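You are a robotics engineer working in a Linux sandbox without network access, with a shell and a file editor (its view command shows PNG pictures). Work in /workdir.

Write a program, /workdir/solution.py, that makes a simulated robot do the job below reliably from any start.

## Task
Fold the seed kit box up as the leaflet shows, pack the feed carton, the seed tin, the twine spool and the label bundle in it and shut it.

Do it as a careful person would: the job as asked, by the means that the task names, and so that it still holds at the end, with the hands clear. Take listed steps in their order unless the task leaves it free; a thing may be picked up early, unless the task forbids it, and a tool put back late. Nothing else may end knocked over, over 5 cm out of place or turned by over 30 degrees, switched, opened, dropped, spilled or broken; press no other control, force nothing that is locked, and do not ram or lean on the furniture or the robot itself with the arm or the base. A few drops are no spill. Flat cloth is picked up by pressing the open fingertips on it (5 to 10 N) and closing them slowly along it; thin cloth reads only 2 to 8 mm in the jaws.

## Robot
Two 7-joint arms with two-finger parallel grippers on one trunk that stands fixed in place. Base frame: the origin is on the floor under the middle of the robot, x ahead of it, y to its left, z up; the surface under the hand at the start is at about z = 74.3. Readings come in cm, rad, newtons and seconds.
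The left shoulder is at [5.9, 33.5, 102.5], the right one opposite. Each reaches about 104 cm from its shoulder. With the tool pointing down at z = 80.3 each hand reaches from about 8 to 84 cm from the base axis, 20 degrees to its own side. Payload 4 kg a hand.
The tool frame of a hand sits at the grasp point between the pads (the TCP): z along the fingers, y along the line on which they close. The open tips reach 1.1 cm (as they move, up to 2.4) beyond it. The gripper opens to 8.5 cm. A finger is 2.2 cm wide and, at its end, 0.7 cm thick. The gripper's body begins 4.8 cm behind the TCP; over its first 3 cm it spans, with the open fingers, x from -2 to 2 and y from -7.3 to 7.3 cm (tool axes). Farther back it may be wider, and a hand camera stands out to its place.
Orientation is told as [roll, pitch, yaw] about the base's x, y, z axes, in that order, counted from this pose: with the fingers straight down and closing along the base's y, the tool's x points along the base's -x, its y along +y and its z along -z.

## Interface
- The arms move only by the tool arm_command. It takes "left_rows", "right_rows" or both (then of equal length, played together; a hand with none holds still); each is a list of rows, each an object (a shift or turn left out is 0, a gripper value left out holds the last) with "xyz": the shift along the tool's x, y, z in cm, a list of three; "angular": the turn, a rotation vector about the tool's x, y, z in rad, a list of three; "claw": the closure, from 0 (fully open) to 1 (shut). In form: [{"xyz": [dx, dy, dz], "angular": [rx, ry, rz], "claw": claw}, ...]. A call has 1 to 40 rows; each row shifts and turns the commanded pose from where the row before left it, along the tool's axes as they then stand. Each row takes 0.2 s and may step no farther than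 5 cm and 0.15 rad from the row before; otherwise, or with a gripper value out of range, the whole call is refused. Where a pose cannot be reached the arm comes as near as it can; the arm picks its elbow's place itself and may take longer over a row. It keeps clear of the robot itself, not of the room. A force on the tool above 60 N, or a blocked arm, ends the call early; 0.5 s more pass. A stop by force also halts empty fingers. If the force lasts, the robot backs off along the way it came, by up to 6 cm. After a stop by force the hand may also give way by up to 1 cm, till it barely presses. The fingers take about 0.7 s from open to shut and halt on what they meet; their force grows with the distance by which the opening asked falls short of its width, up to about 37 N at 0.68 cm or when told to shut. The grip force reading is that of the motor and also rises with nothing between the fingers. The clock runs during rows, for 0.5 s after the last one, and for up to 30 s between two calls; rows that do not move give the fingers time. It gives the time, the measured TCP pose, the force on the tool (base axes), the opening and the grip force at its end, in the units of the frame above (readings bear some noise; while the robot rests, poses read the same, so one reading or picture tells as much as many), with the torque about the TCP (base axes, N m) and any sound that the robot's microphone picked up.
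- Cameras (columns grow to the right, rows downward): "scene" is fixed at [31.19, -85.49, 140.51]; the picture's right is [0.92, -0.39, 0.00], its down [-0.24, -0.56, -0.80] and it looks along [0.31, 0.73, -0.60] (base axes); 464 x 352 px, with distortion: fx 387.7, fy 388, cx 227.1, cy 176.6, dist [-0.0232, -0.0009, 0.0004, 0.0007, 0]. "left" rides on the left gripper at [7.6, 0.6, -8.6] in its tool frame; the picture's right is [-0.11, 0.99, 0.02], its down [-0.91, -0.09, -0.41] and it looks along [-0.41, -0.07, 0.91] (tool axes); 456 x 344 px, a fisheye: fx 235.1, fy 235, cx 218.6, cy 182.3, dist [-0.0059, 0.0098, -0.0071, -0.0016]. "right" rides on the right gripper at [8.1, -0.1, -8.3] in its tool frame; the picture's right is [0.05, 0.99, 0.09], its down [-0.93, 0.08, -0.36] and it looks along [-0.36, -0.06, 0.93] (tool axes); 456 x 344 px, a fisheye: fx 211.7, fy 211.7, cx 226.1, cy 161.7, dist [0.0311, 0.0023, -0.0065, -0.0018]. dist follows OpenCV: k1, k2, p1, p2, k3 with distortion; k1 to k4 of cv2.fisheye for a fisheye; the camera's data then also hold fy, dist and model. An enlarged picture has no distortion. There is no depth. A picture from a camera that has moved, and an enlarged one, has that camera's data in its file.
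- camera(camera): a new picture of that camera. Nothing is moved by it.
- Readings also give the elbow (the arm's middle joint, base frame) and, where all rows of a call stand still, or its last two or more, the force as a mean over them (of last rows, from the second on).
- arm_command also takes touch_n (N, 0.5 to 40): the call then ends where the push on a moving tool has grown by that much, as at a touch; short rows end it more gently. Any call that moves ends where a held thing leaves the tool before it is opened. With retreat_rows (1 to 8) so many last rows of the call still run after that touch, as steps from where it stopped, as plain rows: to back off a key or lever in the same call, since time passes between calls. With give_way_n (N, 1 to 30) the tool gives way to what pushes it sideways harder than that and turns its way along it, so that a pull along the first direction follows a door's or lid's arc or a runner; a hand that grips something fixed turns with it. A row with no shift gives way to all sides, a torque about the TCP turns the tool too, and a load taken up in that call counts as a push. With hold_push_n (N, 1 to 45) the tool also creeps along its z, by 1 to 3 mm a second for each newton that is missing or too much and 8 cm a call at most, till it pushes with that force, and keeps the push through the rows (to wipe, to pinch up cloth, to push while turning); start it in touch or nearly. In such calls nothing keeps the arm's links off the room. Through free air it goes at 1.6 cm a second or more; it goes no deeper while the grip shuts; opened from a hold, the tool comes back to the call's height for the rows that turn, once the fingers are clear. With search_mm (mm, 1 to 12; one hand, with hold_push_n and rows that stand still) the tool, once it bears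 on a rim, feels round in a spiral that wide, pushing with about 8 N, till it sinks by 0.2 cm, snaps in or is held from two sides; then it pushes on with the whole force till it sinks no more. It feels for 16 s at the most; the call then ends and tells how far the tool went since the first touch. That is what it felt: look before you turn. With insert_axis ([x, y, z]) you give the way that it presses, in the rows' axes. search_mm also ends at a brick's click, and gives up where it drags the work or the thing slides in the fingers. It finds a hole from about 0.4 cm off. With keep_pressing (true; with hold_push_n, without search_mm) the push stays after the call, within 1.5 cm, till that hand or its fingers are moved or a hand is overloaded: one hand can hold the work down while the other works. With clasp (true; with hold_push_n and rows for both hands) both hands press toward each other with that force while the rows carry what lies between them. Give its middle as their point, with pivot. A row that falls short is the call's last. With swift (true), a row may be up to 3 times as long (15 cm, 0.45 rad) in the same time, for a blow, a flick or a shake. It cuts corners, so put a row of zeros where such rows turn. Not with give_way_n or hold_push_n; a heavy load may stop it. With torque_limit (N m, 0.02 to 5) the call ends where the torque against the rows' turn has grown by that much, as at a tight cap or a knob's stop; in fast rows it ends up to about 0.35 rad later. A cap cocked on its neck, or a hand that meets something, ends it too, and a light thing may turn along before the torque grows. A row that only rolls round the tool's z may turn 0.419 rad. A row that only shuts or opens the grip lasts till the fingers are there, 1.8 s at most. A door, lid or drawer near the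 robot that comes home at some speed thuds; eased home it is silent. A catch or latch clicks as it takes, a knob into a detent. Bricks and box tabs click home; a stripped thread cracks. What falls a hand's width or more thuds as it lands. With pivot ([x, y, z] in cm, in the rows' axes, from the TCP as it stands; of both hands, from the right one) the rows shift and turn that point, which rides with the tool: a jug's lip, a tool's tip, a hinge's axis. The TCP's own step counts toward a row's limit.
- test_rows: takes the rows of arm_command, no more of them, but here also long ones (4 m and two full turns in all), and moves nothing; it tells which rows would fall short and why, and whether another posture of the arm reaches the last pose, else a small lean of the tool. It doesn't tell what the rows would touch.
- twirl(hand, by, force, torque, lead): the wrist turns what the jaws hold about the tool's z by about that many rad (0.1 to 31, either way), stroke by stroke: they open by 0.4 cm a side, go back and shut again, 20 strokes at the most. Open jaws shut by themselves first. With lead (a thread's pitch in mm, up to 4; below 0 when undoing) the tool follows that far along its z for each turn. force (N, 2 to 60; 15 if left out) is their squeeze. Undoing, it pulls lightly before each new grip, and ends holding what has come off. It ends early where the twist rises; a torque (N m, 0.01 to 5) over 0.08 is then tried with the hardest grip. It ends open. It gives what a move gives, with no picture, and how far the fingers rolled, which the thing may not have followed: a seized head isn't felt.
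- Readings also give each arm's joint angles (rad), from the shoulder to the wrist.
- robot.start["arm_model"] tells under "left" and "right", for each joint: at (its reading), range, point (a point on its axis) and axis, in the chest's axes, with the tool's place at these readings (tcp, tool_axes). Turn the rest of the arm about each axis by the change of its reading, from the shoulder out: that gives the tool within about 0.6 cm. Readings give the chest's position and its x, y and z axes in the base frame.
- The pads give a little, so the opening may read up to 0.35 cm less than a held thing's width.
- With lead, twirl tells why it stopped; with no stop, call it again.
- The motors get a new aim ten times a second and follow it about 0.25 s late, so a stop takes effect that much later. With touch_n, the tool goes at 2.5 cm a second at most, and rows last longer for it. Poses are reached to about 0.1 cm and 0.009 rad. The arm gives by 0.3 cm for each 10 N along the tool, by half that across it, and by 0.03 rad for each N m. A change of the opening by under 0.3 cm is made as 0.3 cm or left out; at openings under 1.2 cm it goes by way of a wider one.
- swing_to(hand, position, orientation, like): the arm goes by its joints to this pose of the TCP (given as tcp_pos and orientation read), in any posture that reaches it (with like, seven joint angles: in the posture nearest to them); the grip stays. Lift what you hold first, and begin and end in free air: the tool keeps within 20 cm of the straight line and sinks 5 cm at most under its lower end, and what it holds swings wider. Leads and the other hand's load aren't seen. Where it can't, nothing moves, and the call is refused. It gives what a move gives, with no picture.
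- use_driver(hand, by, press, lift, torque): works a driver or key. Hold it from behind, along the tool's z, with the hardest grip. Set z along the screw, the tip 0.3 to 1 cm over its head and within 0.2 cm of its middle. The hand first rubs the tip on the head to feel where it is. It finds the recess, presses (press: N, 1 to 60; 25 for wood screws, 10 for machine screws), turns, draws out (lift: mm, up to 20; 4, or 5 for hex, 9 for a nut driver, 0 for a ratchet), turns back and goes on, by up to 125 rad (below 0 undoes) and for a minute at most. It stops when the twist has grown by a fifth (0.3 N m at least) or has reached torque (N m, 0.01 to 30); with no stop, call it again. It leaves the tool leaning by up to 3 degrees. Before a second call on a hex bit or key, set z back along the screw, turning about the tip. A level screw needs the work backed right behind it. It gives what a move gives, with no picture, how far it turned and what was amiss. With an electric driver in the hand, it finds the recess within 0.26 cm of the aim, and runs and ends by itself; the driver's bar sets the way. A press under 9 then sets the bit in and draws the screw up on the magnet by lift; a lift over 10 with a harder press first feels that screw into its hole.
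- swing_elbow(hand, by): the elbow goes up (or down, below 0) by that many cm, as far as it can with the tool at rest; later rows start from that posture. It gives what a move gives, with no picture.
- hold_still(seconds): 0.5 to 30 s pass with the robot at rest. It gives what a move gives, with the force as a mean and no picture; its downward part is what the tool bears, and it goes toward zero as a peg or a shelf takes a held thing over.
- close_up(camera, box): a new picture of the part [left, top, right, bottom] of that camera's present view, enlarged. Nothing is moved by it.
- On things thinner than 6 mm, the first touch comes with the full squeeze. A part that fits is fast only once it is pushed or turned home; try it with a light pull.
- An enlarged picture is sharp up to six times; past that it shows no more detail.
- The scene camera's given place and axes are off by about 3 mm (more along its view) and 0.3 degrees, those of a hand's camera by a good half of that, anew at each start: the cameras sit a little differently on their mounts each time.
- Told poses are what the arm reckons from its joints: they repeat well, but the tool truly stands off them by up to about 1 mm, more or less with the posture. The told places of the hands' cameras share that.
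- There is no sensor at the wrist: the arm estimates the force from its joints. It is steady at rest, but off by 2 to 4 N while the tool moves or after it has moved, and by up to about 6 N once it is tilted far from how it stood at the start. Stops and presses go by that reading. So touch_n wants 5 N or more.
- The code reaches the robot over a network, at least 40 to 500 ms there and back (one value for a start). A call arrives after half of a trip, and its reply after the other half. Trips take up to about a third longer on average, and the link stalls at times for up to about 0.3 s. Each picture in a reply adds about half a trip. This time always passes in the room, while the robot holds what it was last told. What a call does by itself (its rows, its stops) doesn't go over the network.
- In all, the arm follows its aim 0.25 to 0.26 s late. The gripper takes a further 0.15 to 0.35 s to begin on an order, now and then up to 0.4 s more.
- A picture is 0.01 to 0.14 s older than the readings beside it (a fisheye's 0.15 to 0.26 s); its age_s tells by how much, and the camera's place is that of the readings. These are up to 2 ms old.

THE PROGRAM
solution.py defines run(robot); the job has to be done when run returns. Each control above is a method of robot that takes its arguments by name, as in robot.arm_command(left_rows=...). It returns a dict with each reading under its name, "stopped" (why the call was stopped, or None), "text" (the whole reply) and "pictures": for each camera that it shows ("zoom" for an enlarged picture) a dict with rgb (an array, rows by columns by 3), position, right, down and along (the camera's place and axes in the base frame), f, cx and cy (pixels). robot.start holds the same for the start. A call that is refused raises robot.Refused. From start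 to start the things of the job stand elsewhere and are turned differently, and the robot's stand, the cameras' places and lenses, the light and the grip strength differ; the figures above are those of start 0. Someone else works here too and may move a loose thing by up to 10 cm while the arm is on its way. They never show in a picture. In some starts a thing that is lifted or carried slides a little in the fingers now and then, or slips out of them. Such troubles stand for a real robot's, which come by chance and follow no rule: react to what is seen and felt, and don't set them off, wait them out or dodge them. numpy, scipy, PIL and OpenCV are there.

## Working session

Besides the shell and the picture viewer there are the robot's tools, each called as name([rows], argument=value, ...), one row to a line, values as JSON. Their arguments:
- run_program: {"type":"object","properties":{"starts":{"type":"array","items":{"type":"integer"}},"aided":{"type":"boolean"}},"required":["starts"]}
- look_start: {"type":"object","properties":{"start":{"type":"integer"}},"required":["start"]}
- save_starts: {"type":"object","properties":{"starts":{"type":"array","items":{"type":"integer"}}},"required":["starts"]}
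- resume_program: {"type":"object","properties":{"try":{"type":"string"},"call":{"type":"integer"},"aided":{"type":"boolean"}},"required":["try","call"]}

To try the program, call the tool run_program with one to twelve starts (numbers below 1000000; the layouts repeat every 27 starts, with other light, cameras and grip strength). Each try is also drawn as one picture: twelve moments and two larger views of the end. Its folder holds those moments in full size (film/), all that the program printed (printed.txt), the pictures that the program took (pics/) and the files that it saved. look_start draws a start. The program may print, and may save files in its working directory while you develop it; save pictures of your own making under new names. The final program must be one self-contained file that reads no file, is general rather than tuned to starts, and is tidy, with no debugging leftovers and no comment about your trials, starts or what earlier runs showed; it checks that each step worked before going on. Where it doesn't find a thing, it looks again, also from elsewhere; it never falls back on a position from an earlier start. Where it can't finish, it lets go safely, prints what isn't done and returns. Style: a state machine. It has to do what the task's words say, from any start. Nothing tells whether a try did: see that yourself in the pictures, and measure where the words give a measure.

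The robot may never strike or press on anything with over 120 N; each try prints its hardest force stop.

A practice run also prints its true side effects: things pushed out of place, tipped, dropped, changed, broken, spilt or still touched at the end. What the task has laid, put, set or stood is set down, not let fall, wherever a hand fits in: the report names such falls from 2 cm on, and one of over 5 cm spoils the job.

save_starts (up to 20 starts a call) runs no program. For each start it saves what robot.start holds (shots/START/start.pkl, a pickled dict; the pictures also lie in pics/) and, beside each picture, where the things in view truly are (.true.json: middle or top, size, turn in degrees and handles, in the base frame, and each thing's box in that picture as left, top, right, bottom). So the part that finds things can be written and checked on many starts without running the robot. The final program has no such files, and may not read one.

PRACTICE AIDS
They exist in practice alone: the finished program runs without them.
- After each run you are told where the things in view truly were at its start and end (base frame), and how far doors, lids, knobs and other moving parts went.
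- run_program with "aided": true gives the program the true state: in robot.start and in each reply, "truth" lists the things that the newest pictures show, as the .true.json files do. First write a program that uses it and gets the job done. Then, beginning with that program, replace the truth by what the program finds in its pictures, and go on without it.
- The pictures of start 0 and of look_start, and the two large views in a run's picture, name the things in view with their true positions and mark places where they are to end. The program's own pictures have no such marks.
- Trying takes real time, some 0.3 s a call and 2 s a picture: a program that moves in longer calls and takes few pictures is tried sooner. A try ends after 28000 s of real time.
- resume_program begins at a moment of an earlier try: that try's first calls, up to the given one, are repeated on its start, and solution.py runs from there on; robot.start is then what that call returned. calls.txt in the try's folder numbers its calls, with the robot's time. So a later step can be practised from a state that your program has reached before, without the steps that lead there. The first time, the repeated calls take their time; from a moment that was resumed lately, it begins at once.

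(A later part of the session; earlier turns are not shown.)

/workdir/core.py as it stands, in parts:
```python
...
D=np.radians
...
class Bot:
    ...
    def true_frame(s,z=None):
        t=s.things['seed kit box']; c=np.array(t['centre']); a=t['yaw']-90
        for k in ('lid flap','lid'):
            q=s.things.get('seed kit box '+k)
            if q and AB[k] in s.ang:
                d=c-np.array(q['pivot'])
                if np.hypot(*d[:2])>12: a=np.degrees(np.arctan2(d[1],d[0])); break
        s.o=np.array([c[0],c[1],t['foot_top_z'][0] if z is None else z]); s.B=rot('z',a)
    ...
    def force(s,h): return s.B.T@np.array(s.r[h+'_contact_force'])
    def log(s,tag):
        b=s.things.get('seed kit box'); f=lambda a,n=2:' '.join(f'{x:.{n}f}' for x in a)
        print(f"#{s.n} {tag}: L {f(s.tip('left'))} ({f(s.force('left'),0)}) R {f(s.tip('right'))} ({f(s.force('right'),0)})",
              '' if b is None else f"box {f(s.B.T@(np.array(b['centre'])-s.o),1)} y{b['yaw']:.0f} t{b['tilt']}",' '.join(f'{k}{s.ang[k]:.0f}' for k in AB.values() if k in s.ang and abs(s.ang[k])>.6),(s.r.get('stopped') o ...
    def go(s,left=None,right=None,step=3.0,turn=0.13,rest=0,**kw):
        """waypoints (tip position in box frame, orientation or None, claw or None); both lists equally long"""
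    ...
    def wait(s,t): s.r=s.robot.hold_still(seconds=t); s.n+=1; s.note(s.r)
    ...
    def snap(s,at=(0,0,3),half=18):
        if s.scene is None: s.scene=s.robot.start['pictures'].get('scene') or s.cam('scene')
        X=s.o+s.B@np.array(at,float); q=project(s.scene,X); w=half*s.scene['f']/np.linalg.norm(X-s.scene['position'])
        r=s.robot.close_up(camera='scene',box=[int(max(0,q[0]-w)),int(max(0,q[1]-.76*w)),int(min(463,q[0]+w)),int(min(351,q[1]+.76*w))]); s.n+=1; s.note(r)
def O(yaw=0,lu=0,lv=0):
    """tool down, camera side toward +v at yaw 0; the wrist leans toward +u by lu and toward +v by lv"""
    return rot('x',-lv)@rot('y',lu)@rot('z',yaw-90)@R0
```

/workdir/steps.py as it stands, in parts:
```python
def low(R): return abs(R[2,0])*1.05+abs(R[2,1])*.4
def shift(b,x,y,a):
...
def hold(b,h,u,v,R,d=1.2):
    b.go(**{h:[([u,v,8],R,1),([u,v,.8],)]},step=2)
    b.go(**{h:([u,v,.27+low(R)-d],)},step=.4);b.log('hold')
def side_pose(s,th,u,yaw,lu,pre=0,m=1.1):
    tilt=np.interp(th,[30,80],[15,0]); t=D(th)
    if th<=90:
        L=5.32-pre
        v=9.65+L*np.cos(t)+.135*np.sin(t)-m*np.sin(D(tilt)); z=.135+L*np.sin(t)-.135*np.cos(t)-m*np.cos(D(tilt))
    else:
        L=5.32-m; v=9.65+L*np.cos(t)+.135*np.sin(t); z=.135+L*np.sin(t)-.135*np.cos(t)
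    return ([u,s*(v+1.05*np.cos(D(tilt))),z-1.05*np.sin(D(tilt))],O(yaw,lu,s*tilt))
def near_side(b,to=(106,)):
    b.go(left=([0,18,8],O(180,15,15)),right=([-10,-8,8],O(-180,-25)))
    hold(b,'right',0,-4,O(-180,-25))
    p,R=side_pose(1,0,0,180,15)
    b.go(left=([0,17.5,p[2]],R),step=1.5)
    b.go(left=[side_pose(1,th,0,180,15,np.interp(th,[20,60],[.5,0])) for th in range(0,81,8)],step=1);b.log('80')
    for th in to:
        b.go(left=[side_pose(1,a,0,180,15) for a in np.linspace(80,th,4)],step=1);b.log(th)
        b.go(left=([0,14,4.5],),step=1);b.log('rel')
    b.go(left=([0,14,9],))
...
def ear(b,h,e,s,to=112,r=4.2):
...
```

run_program(starts=[17], aided=true)

```text
start 17: the program ran to its end; ended at 136 s after 49 calls; force stops 0; side effects: kit box is still touched; picture: runs/015_start17/film.png
truly, at the start (base frame, cm): seed kit box middle [60.4, 3.7, 74.1], turned 163.0 degrees; feed carton middle [70.6, 27.3, 75.0], turned 174.0 degrees; seed kit box inside top [60.4, 3.5, 74.3], turned 163.0 degrees; seed tin middle [48.3, 33.0, 75.0], turned 90.0 degrees; twine spool middle [72.2, -20.5, 74.9], turned 4.0 degrees; label bundle middle [47.0, -36.2, 74.8], turned 128.0 degrees; seed kit box lid flap middle [51.3, -25.9, 74.1], turned to 0.0 degrees (shut 90.0, open 0.0); seed kit box lid middle [54.2, -16.5, 74.1], turned to 0.0 degrees (shut 90.0, open 0.0); seed kit box right lid wing middle [43.4, -13.5, 74.1], turned to 0.0 degrees (shut 90.0, open 0.0); seed kit box right front ear middle [51.8, 17.6, 74.1], turned to -0.0 degrees (shut 90.0, open 0.0); seed kit box left lid wing middle [64.9, -20.1, 74.1], turned to 0.0 degrees (shut 90.0, open 0.0); seed kit box back wall middle [57.2, -6.7, 74.1], turned to -0.0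 degrees (shut 90.0, open 0.0); seed kit box right side middle [48.6, 7.3, 74.1], turned to 0.0 degrees (shut 90.0, open 0.0); seed kit box inner wall middle [65.3, 19.7, 74.1], turned to -0.0 degrees (shut 90.0, open 0.0); seed kit box wall top middle [64.5, 16.9, 74.1], turned to -0.0 degrees (shut 90.0, open 0.0); seed kit box front wall middle [63.6, 14.0, 74.1], turned to -0.0 degrees (shut 90.0, open 0.0)
truly, at the end (base frame, cm): seed kit box middle [50.2, 3.3, 74.1], turned 179.0 degrees; feed carton middle [70.6, 27.3, 75.0], turned 174.0 degrees; seed kit box inside top [50.2, 3.1, 74.3], turned 179.0 degrees; seed tin middle [48.3, 33.0, 75.0], turned 90.0 degrees; twine spool middle [72.2, -20.5, 74.9], turned 4.0 degrees; label bundle middle [47.0, -36.2, 74.8], turned 128.0 degrees; seed kit box front wall middle [50.5, 14.1, 74.1], turned to 0.0 degrees (shut 90.0, open 0.0); seed kit box right side middle [38.3, 3.6, 75.5], turned to 30.5 degrees (shut 90.0, open 0.0); seed kit box back wall middle [50.0, -7.5, 74.1], turned to 0.0 degrees (shut 90.0, open 0.0); seed kit box left side middle [62.5, 3.0, 74.4], turned to 7.0 degrees (shut 90.0, open 0.0); seed kit box left back ear middle [62.3, -7.7, 74.4], turned to 0.0 degrees (shut 90.0, open 0.0); seed kit box wall top middle [50.6, 17.1, 74.1], turned to 0.0 degrees (shut 90.0, open 0.0); seed kit box right front ear middle [38.5, 14.3, 75.4], turned to -1.5 degrees (shut 90.0, open 0.0); seed kit box left front ear middle [62.8, 13.8, 74.4], turned to 0.0 degrees (shut 90.0, open 0.0); seed kit box inner wall middle [50.6, 20.0, 74.1], turned to -0.0 degrees (shut 90.0, open 0.0); seed kit box lid middle [49.7, -17.8, 74.1], turned to -0.0 degrees (shut 90.0, open 0.0)
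truly, parts that move: seed kit box lid flap turns from 90 (shut) to 0 (open) degrees: 0 at the start, 0 to 0 on the way, 0 at the end; seed kit box lid turns from 90 (shut) to 0 (open) degrees: 0 at the start, 0 to 0 on the way, -0 at the end; seed kit box right lid wing turns from 90 (shut) to 0 (open) degrees: 0 at the start, 0 to 0 on the way, 0 at the end; seed kit box right front ear turns from 90 (shut) to 0 (open) degrees: -0 at the start, -6.1 to -0 on the way, -1.5 at the end; seed kit box left lid wing turns from 90 (shut) to 0 (open) degrees: 0 at the start, 0 to 0 on the way, 0 at the end; seed kit box back wall turns from 90 (shut) to 0 (open) degrees: -0 at the start, -0 to -0 on the way, 0 at the end; seed kit box right side turns from 90 (shut) to 0 (open) degrees: 0 at the start, 0 to 84 on the way, 30.5 at the end; seed kit box inner wall turns from 90 (shut) to 0 (open) degrees: -0 at the start, -0 to -0 on the way, -0 at the end
old: L -0.07 17.97 8.06 (-1 -1 -0) R -0.03 -4.07 0.32 (-3 6 16) box 0.0 0.0 0.1 y178 t0  
#11 80: L -0.05 12.03 4.31 (1 3 2) R 0.09 -4.45 0.31 (-1 1 13) box 0.1 -0.4 0.1 y178 t0 Rs73 
#12 90: L -0.06 11.03 4.38 (-0 4 0) R 0.09 -4.46 0.31 (-1 1 13) box 0.1 -0.4 0.1 y178 t0 Rs84 
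#13 rel: L -0.05 13.96 4.60 (0 -1 0) R 0.09 -4.46 0.31 (-1 0 13) box 0.1 -0.4 0.1 y178 t0 Rs41 
#14 98: L -0.00 10.23 4.38 (-1 -0 1) R 0.09 -4.45 0.31 (-1 1 13) box 0.1 -0.4 0.1 y178 t0 Rs41 
#15 rel: L -0.02 14.00 4.56 (1 0 1) R 0.09 -4.45 0.31 (-1 0 13) box 0.1 -0.4 0.1 y178 t0 Rs41 
#16 106: L -0.07 9.67 4.30 (2 -0 1) R 0.09 -4.45 0.31 (-1 1 13) box 0.1 -0.4 0.1 y178 t0 Rs41 
#17 rel: L -0.05 14.06 4.51 (0 -0 0) R 0.09 -4.45 0.31 (-1 1 13) box 0.1 -0.4 0.1 y178 t0 Rs41 
#23 hold: L -0.36 -16.75 7.99 (0 -1 1) R -0.03 2.93 0.29 (-6 5 18) box 0.0 0.0 0.1 y178 t0 Rs40 
#25 in: L -0.04 -16.02 0.11 (-2 -9 1) R 0.02 2.95 0.29 (-6 5 19) box 0.0 0.0 0.1 y178 t0 Rs40 
#26 lifted: L -0.05 -14.01 3.31 (1 1 0) R 0.08 3.05 0.29 (-4 5 18) box 0.1 0.1 0.1 y178 t0 Ls8 Rs40 
#27 rel: L -0.13 -16.89 0.99 (1 -0 1) R 0.08 3.03 0.29 (-4 4 18) box 0.1 0.1 0.1 y178 t0 Ls8 Rs40 
#28 80: L -0.01 -11.74 4.29 (1 1 1) R 0.09 3.02 0.29 (-4 4 18) box 0.1 0.1 0.1 y178 t0 Ls7 Rs40 
#29 106: L -0.02 -9.71 4.29 (1 -1 0) R 0.09 3.02 0.29 (-4 4 18) box 0.1 0.1 0.1 y178 t0 Ls7 Rs40 
#30 rel: L -0.11 -13.90 4.47 (-1 -2 1) R 0.09 3.01 0.29 (-4 4 18) box 0.1 0.1 0.1 y178 t0 Ls7 Rs40 
#34 ear: L 7.43 -5.18 2.46 (-0 -1 0) R -0.10 2.90 0.29 (-4 4 18) box 0.0 0.0 0.1 y178 t0 Ls7 Rs40 
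#35 rel: L 9.88 -5.20 8.59 (1 -0 0) R -0.10 2.89 0.29 (-4 4 18) box 0.0 -0.1 0.1 y178 t0 Ls7 Rs40 
#37 ear: L 7.45 5.32 2.47 (2 -0 1) R -0.08 2.84 0.30 (-4 4 18) box 0.0 -0.1 0.1 y178 t0 Ls7 Rs32 Rfe-2 
#38 rel: L 9.85 5.30 8.55 (-0 0 0) R -0.07 2.83 0.30 (-4 4 18) box 0.0 -0.1 0.1 y178 t0 Ls7 Rs32 Rfe-2 
#39 w: L 9.86 5.33 8.51 (-0 0 0) R -0.05 2.80 0.28 (-3 3 17) box 0.0 -0.1 0.1 y179 t0 Ls7 Rs32 Rfe-2 
#42 hold: L -0.16 0.04 0.29 (5 6 20) R -14.03 3.05 9.09 (0 1 -1) box -0.1 -0.1 0.1 y179 t0 Ls7 Rs32 Rfe-2 
#44 ear: L -0.17 0.03 0.28 (5 6 20) R -7.50 5.25 2.58 (-3 2 -0) box -0.1 -0.1 0.1 y179 t0 Ls7 Rs30 Rfe-2 Rbe-2 
#45 rel: L -0.18 0.02 0.28 (5 6 20) R -9.98 5.30 8.67 (-1 -0 -1) box -0.1 -0.1 0.1 y179 t0 Ls7 Rs30 Rfe-2 Rbe-2 
#47 ear: L -0.19 -0.01 0.28 (5 6 20) R -7.48 -5.20 2.57 (-3 0 0) box -0.1 -0.1 0.1 y179 t0 Ls7 Rs30 Rfe-2 
#48 rel: L -0.20 -0.01 0.28 (5 6 20) R -9.97 -5.18 8.58 (-0 -1 -1) box -0.1 -0.1 0.1 y179 t0 Ls7 Rs30 Rfe-2
```

```bash
cd /workdir
cat > exp.py <<'E'
def main(b):
    b.true_frame()
    P=lambda a,m=1.1: side_pose(1,a,0,180,15,0,m)
    for th,w in ((90,0),(90,20),(110,0),(130,0),(150,0),(165,0),(178,0),(178,10)):
        a0=b.ang['Rs']-15
        b.go(left=P(a0),step=1)
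        b.go(left=[P(a,1.4) for a in np.linspace(a0,th,10)],step=1.2);b.log(th)
        if w: b.wait(w);b.log('w')
        b.go(left=[P(a,1.4) for a in np.linspace(th,35,8)],step=2);b.log('rel')
    b.wait(30);b.log('w')
    b.snap()
E
cat core.py steps.py exp.py > solution.py
```

```text
(no output)
```

resume_program(try="015_start17", call=13, aided=true)

```text
start 17: the program ran to its end; ended at 152 s after 29 calls; force stops 0; side effects: kit box is still touched; picture: runs/016_start17/film.png
truly, at the start (base frame, cm): seed kit box middle [60.4, 3.7, 74.1], turned 163.0 degrees; feed carton middle [70.6, 27.3, 75.0], turned 174.0 degrees; seed kit box inside top [60.4, 3.5, 74.3], turned 163.0 degrees; seed tin middle [48.3, 33.0, 75.0], turned 90.0 degrees; twine spool middle [72.2, -20.5, 74.9], turned 4.0 degrees; label bundle middle [47.0, -36.2, 74.8], turned 128.0 degrees; seed kit box lid flap middle [51.3, -25.9, 74.1], turned to 0.0 degrees (shut 90.0, open 0.0); seed kit box lid middle [54.2, -16.5, 74.1], turned to 0.0 degrees (shut 90.0, open 0.0); seed kit box right lid wing middle [43.4, -13.5, 74.1], turned to 0.0 degrees (shut 90.0, open 0.0); seed kit box right front ear middle [51.8, 17.6, 74.1], turned to -0.0 degrees (shut 90.0, open 0.0); seed kit box left lid wing middle [64.9, -20.1, 74.1], turned to 0.0 degrees (shut 90.0, open 0.0); seed kit box back wall middle [57.2, -6.7, 74.1], turned to -0.0 degrees (shut 90.0, open 0.0); seed kit box right side middle [48.6, 7.3, 74.1], turned to 0.0 degrees (shut 90.0, open 0.0); seed kit box inner wall middle [65.3, 19.7, 74.1], turned to -0.0 degrees (shut 90.0, open 0.0); seed kit box wall top middle [64.5, 16.9, 74.1], turned to -0.0 degrees (shut 90.0, open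 0.0); seed kit box front wall middle [63.6, 14.0, 74.1], turned to -0.0 degrees (shut 90.0, open 0.0)
truly, at the end (base frame, cm): seed kit box middle [50.5, 3.2, 74.1], turned 177.0 degrees; feed carton middle [70.6, 27.3, 75.0], turned 174.0 degrees; seed kit box inside top [50.5, 3.1, 74.3], turned 177.0 degrees; seed tin middle [48.3, 33.0, 75.0], turned 90.0 degrees; twine spool middle [72.2, -20.5, 74.9], turned 4.0 degrees; label bundle middle [47.0, -36.2, 74.8], turned 128.0 degrees; seed kit box right side middle [41.1, 3.7, 76.8], turned to 96.5 degrees (shut 90.0, open 0.0); seed kit box left side middle [62.8, 2.7, 74.2], turned to 1.3 degrees (shut 90.0, open 0.0); seed kit box right front ear middle [39.5, 13.6, 77.0], turned to -45.1 degrees (shut 90.0, open 0.0); seed kit box back wall middle [50.0, -7.6, 74.1], turned to 0.0 degrees (shut 90.0, open 0.0); seed kit box right back ear middle [38.6, -6.1, 77.0], turned to -45.1 degrees (shut 90.0, open 0.0); seed kit box front wall middle [50.9, 14.1, 74.1], turned to 0.2 degrees (shut 90.0, open 0.0); seed kit box left back ear middle [62.3, -8.0, 74.2], turned to 0.0 degrees (shut 90.0, open 0.0); seed kit box left front ear middle [63.2, 13.4, 74.2], turned to 0.4 degrees (shut 90.0, open 0.0); seed kit box wall top middle [51.1, 17.0, 74.1], turned to 0.0 degrees (shut 90.0, open 0.0); seed kit box inner wall middle [51.2, 20.0, 74.1], turned to -0.0 degrees (shut 90.0, open 0.0)
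truly, parts that move: seed kit box lid flap turns from 90 (shut) to 0 (open) degrees: 0 at the start, 0 to 0 on the way, 0 at the end; seed kit box lid turns from 90 (shut) to 0 (open) degrees: 0 at the start, 0 to 0 on the way, -0 at the end; seed kit box right lid wing turns from 90 (shut) to 0 (open) degrees: 0 at the start, 0 to 0 on the way, -0 at the end; seed kit box right front ear turns from 90 (shut) to 0 (open) degrees: -0 at the start, -78.9 to -0 on the way, -45.1 at the end; seed kit box left lid wing turns from 90 (shut) to 0 (open) degrees: 0 at the start, 0 to 0 on the way, 0 at the end; seed kit box back wall turns from 90 (shut) to 0 (open) degrees: -0 at the start, -0 to 0.3 on the way, 0 at the end; seed kit box right side turns from 90 (shut) to 0 (open) degrees: 0 at the start, -21 to 161.5 on the way, 96.5 at the end; seed kit box inner wall turns from 90 (shut) to 0 (open) degrees: -0 at the start, -0 to -0 on the way, -0 at the end
#2 90: L 0.02 10.87 4.05 (1 -0 0) R -0.09 -4.04 0.31 (-1 1 13) box 0.0 0.0 0.1 y178 t0 Rs23 
#3 rel: L 0.03 14.90 1.50 (1 -0 1) R -0.09 -4.04 0.31 (-1 0 13) box 0.0 0.0 0.1 y178 t0 Rs13 
#5 90: L 0.04 10.88 4.01 (0 -1 2) R -0.09 -3.92 0.30 (-1 1 14) box -0.0 0.1 0.1 y178 t0 Ls1 Rbe1 
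#6 w: L 0.02 10.93 4.02 (0 -1 2) R -0.08 -3.92 0.30 (-1 0 14) box -0.0 0.1 0.1 y178 t0 Ls1 Rbe1 
#7 rel: L -0.09 14.86 1.45 (0 -0 -0) R -0.08 -3.92 0.30 (-1 0 14) box -0.0 0.1 0.1 y178 t0 Ls1 Rbe1 
#9 110: L 0.01 9.76 3.93 (1 4 1) R -0.06 -3.86 0.32 (-3 2 13) box -0.0 0.1 0.1 y177 t0 Ls1 Rs108 Rbe1 
#10 rel: L -0.04 14.80 1.39 (1 -0 -0) R -0.06 -3.86 0.32 (-4 2 14) box 0.1 0.1 0.1 y177 t0 Ls1 Rs54 Rbe1 
#12 130: L -0.01 8.49 3.13 (-0 4 2) R -0.05 -3.87 0.32 (-3 2 13) box 0.1 0.1 0.1 y177 t0 Ls1 Rs130 
#13 rel: L -0.01 14.87 1.36 (0 -1 -1) R -0.05 -3.87 0.32 (-3 2 13) box 0.1 0.1 0.1 y177 t0 Ls1 Rs66 
#15 150: L -0.02 7.88 2.55 (3 9 11) R -0.05 -3.91 0.33 (-3 1 12) box 0.0 0.0 0.1 y177 t0 Ls1 Rs142 Rfe-12 Rbe-12 
#16 rel: L 0.04 14.84 1.29 (1 0 -1) R -0.05 -3.91 0.32 (-4 1 12) box 0.0 0.0 0.1 y177 t0 Ls1 Rs74 Rfe-4 Rbe-4 
#18 165: L 0.01 7.60 2.20 (4 14 23) R -0.05 -3.92 0.32 (-3 0 12) box 0.0 0.0 0.1 y177 t0 Ls1 Rs148 Rfe-28 Rbe-28 
#19 rel: L -0.05 14.82 1.40 (0 -0 -0) R -0.04 -3.94 0.33 (-4 1 12) box 0.0 0.0 0.1 y177 t0 Ls1 Rs80 Rfe-22 Rbe-22 
#21 178: L 0.02 7.19 1.41 (5 12 26) R -0.04 -3.94 0.33 (-3 0 12) box 0.0 0.0 0.1 y177 t0 Ls1 Rs161 Rfe-78 Rbe-78 
#22 rel: L 0.02 14.86 1.32 (0 0 -0) R -0.04 -3.95 0.33 (-4 1 13) box 0.0 0.0 0.1 y177 t0 Ls1 Rs86 Rfe-38 Rbe-38 
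#24 178: L -0.02 7.20 1.39 (6 12 27) R -0.04 -3.95 0.33 (-3 -0 12) box 0.0 0.0 0.1 y177 t0 Ls1 Rs161 Rfe-79 Rbe-79 
#25 w: L -0.05 7.11 1.38 (6 11 26) R -0.07 -4.04 0.32 (-3 -1 11) box 0.0 -0.1 0.1 y177 t0 Ls1 Rs162 Rfe-79 Rbe-79 
#26 rel: L -0.05 14.85 1.42 (1 -1 0) R -0.07 -4.05 0.31 (-3 -0 12) box 0.0 -0.1 0.1 y177 t0 Ls1 Rs96 Rfe-45 Rbe-45 
#27 w: L -0.04 14.83 1.39 (1 -0 0) R -0.06 -4.04 0.31 (-3 0 12) box 0.0 -0.1 0.1 y177 t0 Ls1 Rs96 Rfe-45 Rbe-45
```

```bash
cd /workdir
cat > exp.py <<'E'
def main(b):
    b.true_frame()
    P=lambda a,m=1.1: side_pose(1,a,0,180,15,0,m)
    b.go(left=[([0,17,4.5],),([0,17,1.3],P(30)[1]),P(33,1.4)],step=1)
    for th,w in ((132,0),(132,0),(132,3),(132,10),(132,30),(132,30),(132,30)):
        b.go(left=[P(a,1.4) for a in np.linspace(35,th,10)],step=1.2);a=b.ang['Rs'];f=b.force('left')
        if w: b.wait(w)
        f2=b.force('left');a2=b.ang['Rs']
        b.go(left=[P(a,1.4) for a in np.linspace(th,35,8)],step=2);print(w,a,a2,f.round(1),f2.round(1),'->',b.ang['Rs'])
    b.wait(30);b.log('w')
    b.wait(30);b.log('w')
    b.go(left=([0,15,9],))
    ear(b,'left',1,1,100)
    ear(b,'left',1,1,150)
    b.snap()
E
cat core.py steps.py exp.py > solution.py; cat runs/016*/calls.txt | sed -n '1,2p;13,15p'
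```

```text
1 3.2 s arm_command
2 5.0 s arm_command
13 33.3 s arm_command
14 35.0 s arm_command
15 37.8 s arm_command
```

resume_program(try="015_start17", call=13, aided=true)

```text
start 17: the program ran to its end; ended at 258 s after 31 calls; force stops 0; side effects: kit box is still touched; picture: runs/017_start17/film.png
truly, at the start (base frame, cm): seed kit box middle [60.4, 3.7, 74.1], turned 163.0 degrees; feed carton middle [70.6, 27.3, 75.0], turned 174.0 degrees; seed kit box inside top [60.4, 3.5, 74.3], turned 163.0 degrees; seed tin middle [48.3, 33.0, 75.0], turned 90.0 degrees; twine spool middle [72.2, -20.5, 74.9], turned 4.0 degrees; label bundle middle [47.0, -36.2, 74.8], turned 128.0 degrees; seed kit box lid flap middle [51.3, -25.9, 74.1], turned to 0.0 degrees (shut 90.0, open 0.0); seed kit box lid middle [54.2, -16.5, 74.1], turned to 0.0 degrees (shut 90.0, open 0.0); seed kit box right lid wing middle [43.4, -13.5, 74.1], turned to 0.0 degrees (shut 90.0, open 0.0); seed kit box right front ear middle [51.8, 17.6, 74.1], turned to -0.0 degrees (shut 90.0, open 0.0); seed kit box left lid wing middle [64.9, -20.1, 74.1], turned to 0.0 degrees (shut 90.0, open 0.0); seed kit box back wall middle [57.2, -6.7, 74.1], turned to -0.0 degrees (shut 90.0, open 0.0); seed kit box right side middle [48.6, 7.3, 74.1], turned to 0.0 degrees (shut 90.0, open 0.0); seed kit box inner wall middle [65.3, 19.7, 74.1], turned to -0.0 degrees (shut 90.0, open 0.0); seed kit box wall top middle [64.5, 16.9, 74.1], turned to -0.0 degrees (shut 90.0, open 0.0); seed kit box front wall middle [63.6, 14.0, 74.1], turned to -0.0 degrees (shut 90.0, open 0.0)
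truly, at the end (base frame, cm): seed kit box middle [50.4, 3.3, 74.1], turned 178.0 degrees; feed carton middle [70.6, 27.3, 75.0], turned 174.0 degrees; seed kit box inside top [50.4, 3.1, 74.3], turned 178.0 degrees; seed tin middle [48.3, 33.0, 75.0], turned 90.0 degrees; twine spool middle [72.2, -20.5, 74.9], turned 4.0 degrees; label bundle middle [47.0, -36.2, 74.8], turned 128.0 degrees; seed kit box right front ear middle [43.0, 12.3, 77.5], turned to 72.0 degrees (shut 90.0, open 0.0); seed kit box left side middle [62.8, 2.7, 74.1], turned to 0.0 degrees (shut 90.0, open 0.0); seed kit box back wall middle [50.0, -7.6, 74.1], turned to 0.0 degrees (shut 90.0, open 0.0); seed kit box right side middle [40.0, 3.7, 76.7], turned to 72.6 degrees (shut 90.0, open 0.0); seed kit box front wall middle [50.9, 14.1, 74.1], turned to -0.0 degrees (shut 90.0, open 0.0); seed kit box left back ear middle [62.3, -8.0, 74.1], turned to 0.0 degrees (shut 90.0, open 0.0); seed kit box wall top middle [51.0, 17.1, 74.1], turned to 0.0 degrees (shut 90.0, open 0.0); seed kit box left front ear middle [63.2, 13.5, 74.1], turned to 0.0 degrees (shut 90.0, open 0.0); seed kit box inner wall middle [51.1, 20.0, 74.1], turned to -0.0 degrees (shut 90.0, open 0.0); seed kit box right back ear middle [39.6, -7.1, 76.6], turned to 0.0 degrees (shut 90.0, open 0.0)
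truly, parts that move: seed kit box lid flap turns from 90 (shut) to 0 (open) degrees: 0 at the start, 0 to 0 on the way, 0 at the end; seed kit box lid turns from 90 (shut) to 0 (open) degrees: 0 at the start, 0 to 0 on the way, 0 at the end; seed kit box right lid wing turns from 90 (shut) to 0 (open) degrees: 0 at the start, 0 to 0 on the way, 0 at the end; seed kit box right front ear turns from 90 (shut) to 0 (open) degrees: -0 at the start, -0 to 141.7 on the way, 72 at the end; seed kit box left lid wing turns from 90 (shut) to 0 (open) degrees: 0 at the start, 0 to 0 on the way, 0 at the end; seed kit box back wall turns from 90 (shut) to 0 (open) degrees: -0 at the start, -0 to -0 on the way, 0 at the end; seed kit box right side turns from 90 (shut) to 0 (open) degrees: 0 at the start, 0 to 133.9 on the way, 72.6 at the end; seed kit box inner wall turns from 90 (shut) to 0 (open) degrees: -0 at the start, -0 to -0 on the way, -0 at the end
0 129.2 129.2 [1.3 2.4 3.2] [1.3 2.4 3.2] -> 65.6
0 131.5 131.5 [1.3 2.5 2.7] [1.3 2.5 2.7] -> 69.6
3 131.8 131.8 [0.9 2.5 2.6] [1.  2.4 2.2] -> 76.5
10 132.5 132.8 [-0.4  3.1  2.8] [-0.2  3.   2.8] -> 78.9
30 133.0 133.2 [2.4 3.5 1.2] [2.  3.5 1.2] -> 79.2
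30 133.0 133.0 [1.  2.5 1.9] [0.7 2.4 1.4] -> 79.2
30 133.8 133.9 [1.7 3.2 1.3] [1.3 2.7 1.3] -> 79.6
#21 w: L 0.12 14.66 1.31 (1 -0 1) R -0.05 -4.06 0.32 (-1 -0 13) box 0.0 -0.1 0.1 y178 t0 Rs80 
#22 w: L 0.12 14.66 1.31 (1 -0 1) R -0.04 -4.04 0.32 (-1 0 13) box 0.1 0.0 0.1 y178 t0 Rs80 
#25 ear: L 8.43 5.22 2.29 (2 -0 1) R -0.04 -4.04 0.32 (-1 0 13) box 0.1 0.0 0.1 y178 t0 Rs88 Rfe101 
#26 rel: L 10.97 5.30 8.38 (0 0 -0) R -0.04 -4.04 0.32 (-0 -0 13) box 0.1 0.0 0.1 y178 t0 Rs77 Rfe50 
#28 ear: L 5.16 6.25 2.34 (2 -0 0) R -0.04 -4.04 0.32 (-0 0 13) box 0.1 0.0 0.1 y178 t0 Rs75 Rfe142 
#29 rel: L 7.66 6.27 8.40 (1 0 -0) R -0.04 -4.04 0.32 (-1 0 14) box 0.1 0.0 0.1 y178 t0 Rs73 Rfe72
```

```bash
cd /workdir
python3 - <<'E'
s=open('steps.py').read()
s=s[:s.index('def near_side')]+'''
def crease_side(b,s,yaw,a0):
    b.go(left=[side_pose(s,a,0,yaw,15,0,1.4) for a in np.linspace(a0,135,7)],step=1.2);b.wait(9);b.log('over')
    b.go(left=[side_pose(s,a,0,yaw,15,0,1.4) for a in np.linspace(135,65,6)]+[([0,s*14,9],O(yaw,15))],step=2);b.log('rel')
def near_side(b):
    b.go(left=([0,18,8],O(180,15,15)),right=([-10,-8,8],O(-180,-25)))
    hold(b,'right',0,-4,O(-180,-25))
    p,R=side_pose(1,0,0,180,15)
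    b.go(left=([0,17.5,p[2]],R),step=1.5)
    b.go(left=[side_pose(1,th,0,180,15,np.interp(th,[20,60],[.3,0])) for th in range(0,81,8)],step=1);b.log('80')
    crease_side(b,1,180,85)
def far_side(b):
    b.go(right=([0,-4,3],),step=1)
    b.go(left=[([10,12,9],),([10,-12,9],O(10,15)),([0,-17,8],)])
    b.true_frame()
    hold(b,'right',0,3,O(-180,-25))
    R=O(10,15);z=low(R)-.25
    for push,A in ((.6,(2,4,6,8,11,14,18,22)),(.5,(2,4,6,8,11,14,18,22,27,32,38,45))):
        b.go(left=[([0,-17,1.5],R)],step=1.5)
        b.go(left=[([0,-17,z],R),([0,-16.02+push,z],)],step=.4);b.log('in')
        W=[]
        for a in A:
            t1=15*min(1,a/14)
            W.append(([0,-(9.65+1.05+(5.32-push)*np.cos(D(a))),z+5.0*np.sin(D(a))-1.05*np.sin(D(t1))],O(10,15,-t1)))
        b.go(left=W,step=.6,rest=5);b.log('lifted')
    b.go(left=[side_pose(-1,th,0,10,15,np.interp(th,[20,60],[.3,0])) for th in range(56,81,8)],step=1);b.log('80')
    crease_side(b,-1,10,85)
def ear(b,h,e,s,to=155,r=4.0):
    R=O(180 if s>0 else 10*e,e*10); W=[]
    for a in np.linspace(-25,to,13):
        d=np.array([e*np.cos(D(a)),-s*np.sin(D(a)),0]); n=np.array([e*np.sin(D(a)),s*np.cos(D(a)),0])
        W.append((np.array([e*7.83,s*9.8,1.1])+r*d+n*(.135+1.05*abs(n[1])+.6*abs(n[0])),R))
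    b.go(**{h:[(W[0][0]+[0,0,7],R),(W[0][0],)]})
    b.go(**{h:W},step=1.4);b.wait(7);b.log('ear')
    b.go(**{h:W[::-1][:8]+[(W[5][0]+[0,0,7],)]},step=2);b.log('rel')
def ext(w): return np.sqrt(5.715**2-(w/2-.49)**2)-3.29
def finger(P,R,w,d):
    """pose that puts the inner tip edge of the finger on side d (box frame direction) at P"""
    y=R[:,1]*np.sign(R[:,1]@d)
    return (np.array(P,float)-y*w/2+(2.4-ext(w))*R[:,2],R,1-w/8.5)
def raise_wall(b,h,e,to=75):
    W=[]
    for a in np.linspace(-8,to,10):
        R=O(180,e*np.interp(a,[0,60],[15,25]),30); t=D(a)
        off=np.interp(a,[0,70],[1.3,1.0])
        W.append((np.array([e*(8.16+4.0*np.cos(t)+off*np.sin(t)),9.4,.135+4.0*np.sin(t)-off*np.cos(t)]),R))
    b.go(**{h:[([e*13,13,8],W[0][1]),(W[0][0]+[0,3,0],)]})
    b.go(**{h:W},step=.8,rest=5);b.log('raised')
    b.go(**{h:[(W[-1][0]+[e*2,4,0],),([e*16,14,12],)]},step=1.5);b.log('rel')
def roll(b):
    U=np.array([1.,0,0]); W=[]
    for a in (15,25,35,45,55,65,75,85):
        W.append(finger([8.16+9.9*np.cos(D(a))+.8,0,9.6*np.sin(D(a))],O(180,np.interp(a,[25,85],[45,38])),np.interp(a,[35,65],[0,5.2]),-U))
    b.go(left=[([23,12,12],W[0][1]),([23,0,8],),(W[0][0]+[3,0,0],)])
    W.append(finger([7,0,8.9],O(180,38),5.2,-U))
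    W.append(finger([8.3,0,4.4],O(180,38),5.2,U))
    b.go(left=W,step=1);b.log('up');b.snap((8,0,3),14)
    for lam,z,w in ((20,4.3,4.8),(5,4.1,4.3),(0,3,3.5),(0,2.2,2.4),(0,2,1.6),(0,2,.9)):
        b.go(left=finger([8.3,0,z],O(180,lam),w,U),step=.4,turn=.07,rest=2);b.log((lam,z,w))
    b.go(left=(None,None,.7),rest=3);b.log('open')
    b.go(left=([7.8,0,10],),step=1.5);b.log('off')
'''
open('steps.py','w').write(s)
E
cat > exp.py <<'E'
def main(b):
    b.true_frame()
    shift(b,47.8,3,87)
    b.true_frame()
    near_side(b)
    b.snap((0,-6,0),16)
    far_side(b)
    b.true_frame()
    b.go(right=([0,3,3],));hold(b,'right',-5,0,O(180,-30))
    ear(b,'left',1,-1);ear(b,'left',1,1)
    b.go(right=[([-5,0,8],),([-14,3,9],)])
    hold(b,'left',5,0,O(180,30))
    ear(b,'right',-1,-1);ear(b,'right',-1,1)
    b.go(left=[([5,0,8],),([14,3,9],)])
    b.snap((0,0,0),18);b.log('free')
E
cat core.py steps.py exp.py > solution.py
```

```text
(no output)
```

run_program(starts=[17], aided=true)

```text
start 17: the program ran to its end; ended at 184 s after 53 calls; force stops 0; side effects: none; picture: runs/018_start17/film.png
truly, at the start (base frame, cm): seed kit box middle [60.4, 3.7, 74.1], turned 163.0 degrees; feed carton middle [70.6, 27.3, 75.0], turned 174.0 degrees; seed kit box inside top [60.4, 3.5, 74.3], turned 163.0 degrees; seed tin middle [48.3, 33.0, 75.0], turned 90.0 degrees; twine spool middle [72.2, -20.5, 74.9], turned 4.0 degrees; label bundle middle [47.0, -36.2, 74.8], turned 128.0 degrees; seed kit box lid flap middle [51.3, -25.9, 74.1], turned to 0.0 degrees (shut 90.0, open 0.0); seed kit box lid middle [54.2, -16.5, 74.1], turned to 0.0 degrees (shut 90.0, open 0.0); seed kit box right lid wing middle [43.4, -13.5, 74.1], turned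 to 0.0 degrees (shut 90.0, open 0.0); seed kit box right front ear middle [51.8, 17.6, 74.1], turned to -0.0 degrees (shut 90.0, open 0.0); seed kit box left lid wing middle [64.9, -20.1, 74.1], turned to 0.0 degrees (shut 90.0, open 0.0); seed kit box back wall middle [57.2, -6.7, 74.1], turned to -0.0 degrees (shut 90.0, open 0.0); seed kit box right side middle [48.6, 7.3, 74.1], turned to 0.0 degrees (shut 90.0, open 0.0); seed kit box inner wall middle [65.3, 19.7, 74.1], turned to -0.0 degrees (shut 90.0, open 0.0); seed kit box wall top middle [64.5, 16.9, 74.1], turned to -0.0 degrees (shut 90.0, open 0.0); seed kit box front wall middle [63.6, 14.0, 74.1], turned to -0.0 degrees (shut 90.0, open 0.0)
truly, at the end (base frame, cm): seed kit box middle [48.9, 3.5, 74.1], turned 178.0 degrees; feed carton middle [70.6, 27.3, 75.0], turned 174.0 degrees; seed kit box inside top [48.9, 3.3, 74.3], turned 178.0 degrees; seed tin middle [48.3, 33.0, 75.0], turned 90.0 degrees; twine spool middle [72.2, -20.5, 74.9], turned 4.0 degrees; label bundle middle [47.0, -36.2, 74.8], turned 128.0 degrees; seed kit box right back ear middle [40.8, -4.0, 77.7], turned to 92.5 degrees (shut 90.0, open 0.0); seed kit box right front ear middle [41.2, 11.6, 77.7], turned to 88.7 degrees (shut 90.0, open 0.0); seed kit box wall top middle [49.3, 17.3, 74.1], turned to 0.0 degrees (shut 90.0, open 0.0); seed kit box inner wall middle [49.3, 20.3, 74.1], turned to -0.0 degrees (shut 90.0, open 0.0); seed kit box front wall middle [49.2, 14.3, 74.1], turned to 0.0 degrees (shut 90.0, open 0.0); seed kit box back wall middle [48.6, -7.3, 74.1], turned to -0.0 degrees (shut 90.0, open 0.0); seed kit box right side middle [38.3, 3.8, 76.6], turned to 68.5 degrees (shut 90.0, open 0.0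); seed kit box right lid wing middle [37.1, -17.6, 74.1], turned to -0.0 degrees (shut 90.0, open 0.0); seed kit box lid middle [48.3, -17.6, 74.1], turned to 0.0 degrees (shut 90.0, open 0.0); seed kit box left front ear middle [61.5, 13.9, 74.3], turned to 0.0 degrees (shut 90.0, open 0.0)
truly, parts that move: seed kit box lid flap turns from 90 (shut) to 0 (open) degrees: 0 at the start, 0 to 0 on the way, 0 at the end; seed kit box lid turns from 90 (shut) to 0 (open) degrees: 0 at the start, 0 to 0 on the way, 0 at the end; seed kit box right lid wing turns from 90 (shut) to 0 (open) degrees: 0 at the start, -0.1 to 0 on the way, -0 at the end; seed kit box right front ear turns from 90 (shut) to 0 (open) degrees: -0 at the start, -0 to 155.9 on the way, 88.7 at the end; seed kit box left lid wing turns from 90 (shut) to 0 (open) degrees: 0 at the start, 0 to 0 on the way, 0 at the end; seed kit box back wall turns from 90 (shut) to 0 (open) degrees: -0 at the start, -0 to -0 on the way, -0 at the end; seed kit box right side turns from 90 (shut) to 0 (open) degrees: 0 at the start, 0 to 126.4 on the way, 68.5 at the end; seed kit box inner wall turns from 90 (shut) to 0 (open) degrees: -0 at the start, -0 to -0 on the way, -0 at the end
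68 -0.18 (1 -1 -1) R -14.80 -12.41 -0.04 (-2 -3 3) box 0.1 -0.4 0.1 y176 t0  
#6 off: L -6.08 7.03 8.03 (1 -1 1) R -15.39 -13.66 8.02 (0 -0 -0) box 0.1 -0.4 0.1 y176 t0  
#9 hold: L -0.03 18.05 8.04 (1 -1 -0) R 0.01 -4.08 0.30 (-6 3 15) box 0.1 -0.1 0.1 y176 t0  
#11 80: L -0.07 12.08 4.34 (0 5 3) R 0.16 -4.48 0.31 (-2 -0 14) box 0.1 -0.6 0.1 y176 t0 Rs70 
#13 over: L -0.07 8.08 3.18 (0 0 4) R 0.17 -4.48 0.31 (-2 -0 14) box 0.2 -0.6 0.1 y176 t0 Rs126 
#14 rel: L 0.00 14.03 8.99 (0 -1 -0) R 0.17 -4.48 0.31 (-2 -0 14) box 0.2 -0.6 0.1 y176 t0 Rs74 
#19 hold: L -0.03 -16.58 8.10 (1 -0 1) R 0.05 2.96 0.30 (-8 3 17) box 0.0 0.0 0.1 y176 t0 Rs74 
#21 in: L 0.17 -15.96 0.13 (0 -8 1) R 0.10 2.99 0.30 (-7 4 16) box 0.1 0.1 0.1 y176 t0 Rs74 
#22 lifted: L 0.04 -15.06 1.46 (2 0 1) R 0.10 2.98 0.30 (-7 3 16) box 0.1 0.0 0.1 y176 t0 Rs74 
#24 in: L -0.06 -15.97 0.12 (-3 -9 1) R 0.13 2.98 0.31 (-6 3 16) box 0.1 0.0 0.1 y176 t0 Rs74 
#25 lifted: L -0.07 -14.12 3.16 (2 0 -0) R 0.18 3.04 0.30 (-5 3 16) box 0.2 0.1 0.1 y177 t0 Ls5 Rs74 
#26 80: L -0.05 -11.79 4.28 (1 -1 1) R 0.18 3.04 0.30 (-5 3 16) box 0.2 0.1 0.1 y177 t0 Ls5 Rs74 
#28 over: L -0.04 -7.95 3.02 (2 -0 0) R 0.19 3.01 0.30 (-5 3 16) box 0.2 0.1 0.1 y177 t0 Ls5 Rs74 
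#29 rel: L -0.03 -14.02 8.96 (2 -0 0) R 0.20 3.00 0.30 (-4 2 16) box 0.2 0.1 0.1 y177 t0 Ls5 Rs74 
#32 hold: L -0.47 -14.10 8.99 (1 -1 0) R -4.97 -0.04 0.34 (-6 4 19) box -0.1 -0.0 0.1 y177 t0 Ls5 Rs74 
#35 ear: L 4.66 -6.83 1.08 (0 -0 0) R -4.92 -0.12 0.31 (-5 3 19) box 0.0 -0.1 0.1 y177 t0 Ls5 Rs74 
#36 rel: L 11.35 -7.50 8.10 (-0 -1 1) R -4.91 -0.13 0.31 (-4 3 19) box 0.0 -0.1 0.1 y177 t0 Ls5 Rs74 
#39 ear: L 4.74 6.96 1.15 (1 -2 0) R -4.88 -0.17 0.31 (-4 3 19) box 0.0 -0.1 0.1 y177 t0 Ls5 Rs71 Rfe156 
#40 rel: L 11.36 7.60 8.11 (0 0 0) R -4.87 -0.17 0.32 (-3 3 18) box 0.0 -0.1 0.1 y177 t0 Ls5 Rs69 Rfe89 
#43 hold: L 4.94 0.04 0.31 (4 4 21) R -13.94 3.00 9.14 (-0 -1 -1) box 0.0 -0.1 0.1 y177 t0 Ls5 Rs69 Rfe89 
#46 ear: L 4.92 0.01 0.31 (4 3 21) R -4.66 -6.89 1.24 (-3 0 -1) box 0.0 -0.1 0.1 y177 t0 Ls5 Rs69 Rfe89 
#47 rel: L 4.92 0.01 0.31 (4 3 21) R -11.31 -7.60 8.22 (-2 1 -2) box 0.0 -0.1 0.1 y177 t0 Ls5 Rs69 Rfe89 
#50 ear: L 5.03 -0.17 0.31 (4 1 20) R -4.73 6.92 1.30 (-2 -2 -1) box 0.1 -0.4 0.1 y178 t0 Ls5 Rs70 Rfe89 Rbe159 
#51 rel: L 5.02 -0.17 0.31 (4 1 20) R -11.37 7.54 8.26 (0 0 -1) box 0.1 -0.4 0.1 y178 t0 Ls5 Rs68 Rfe89 Rbe92 
#53 free: L 13.94 3.08 9.02 (-0 0 2) R -11.36 7.51 8.22 (-1 -0 -1) box 0.1 -0.4 0.1 y178 t0 Rs68 Rfe89 Rbe92
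```

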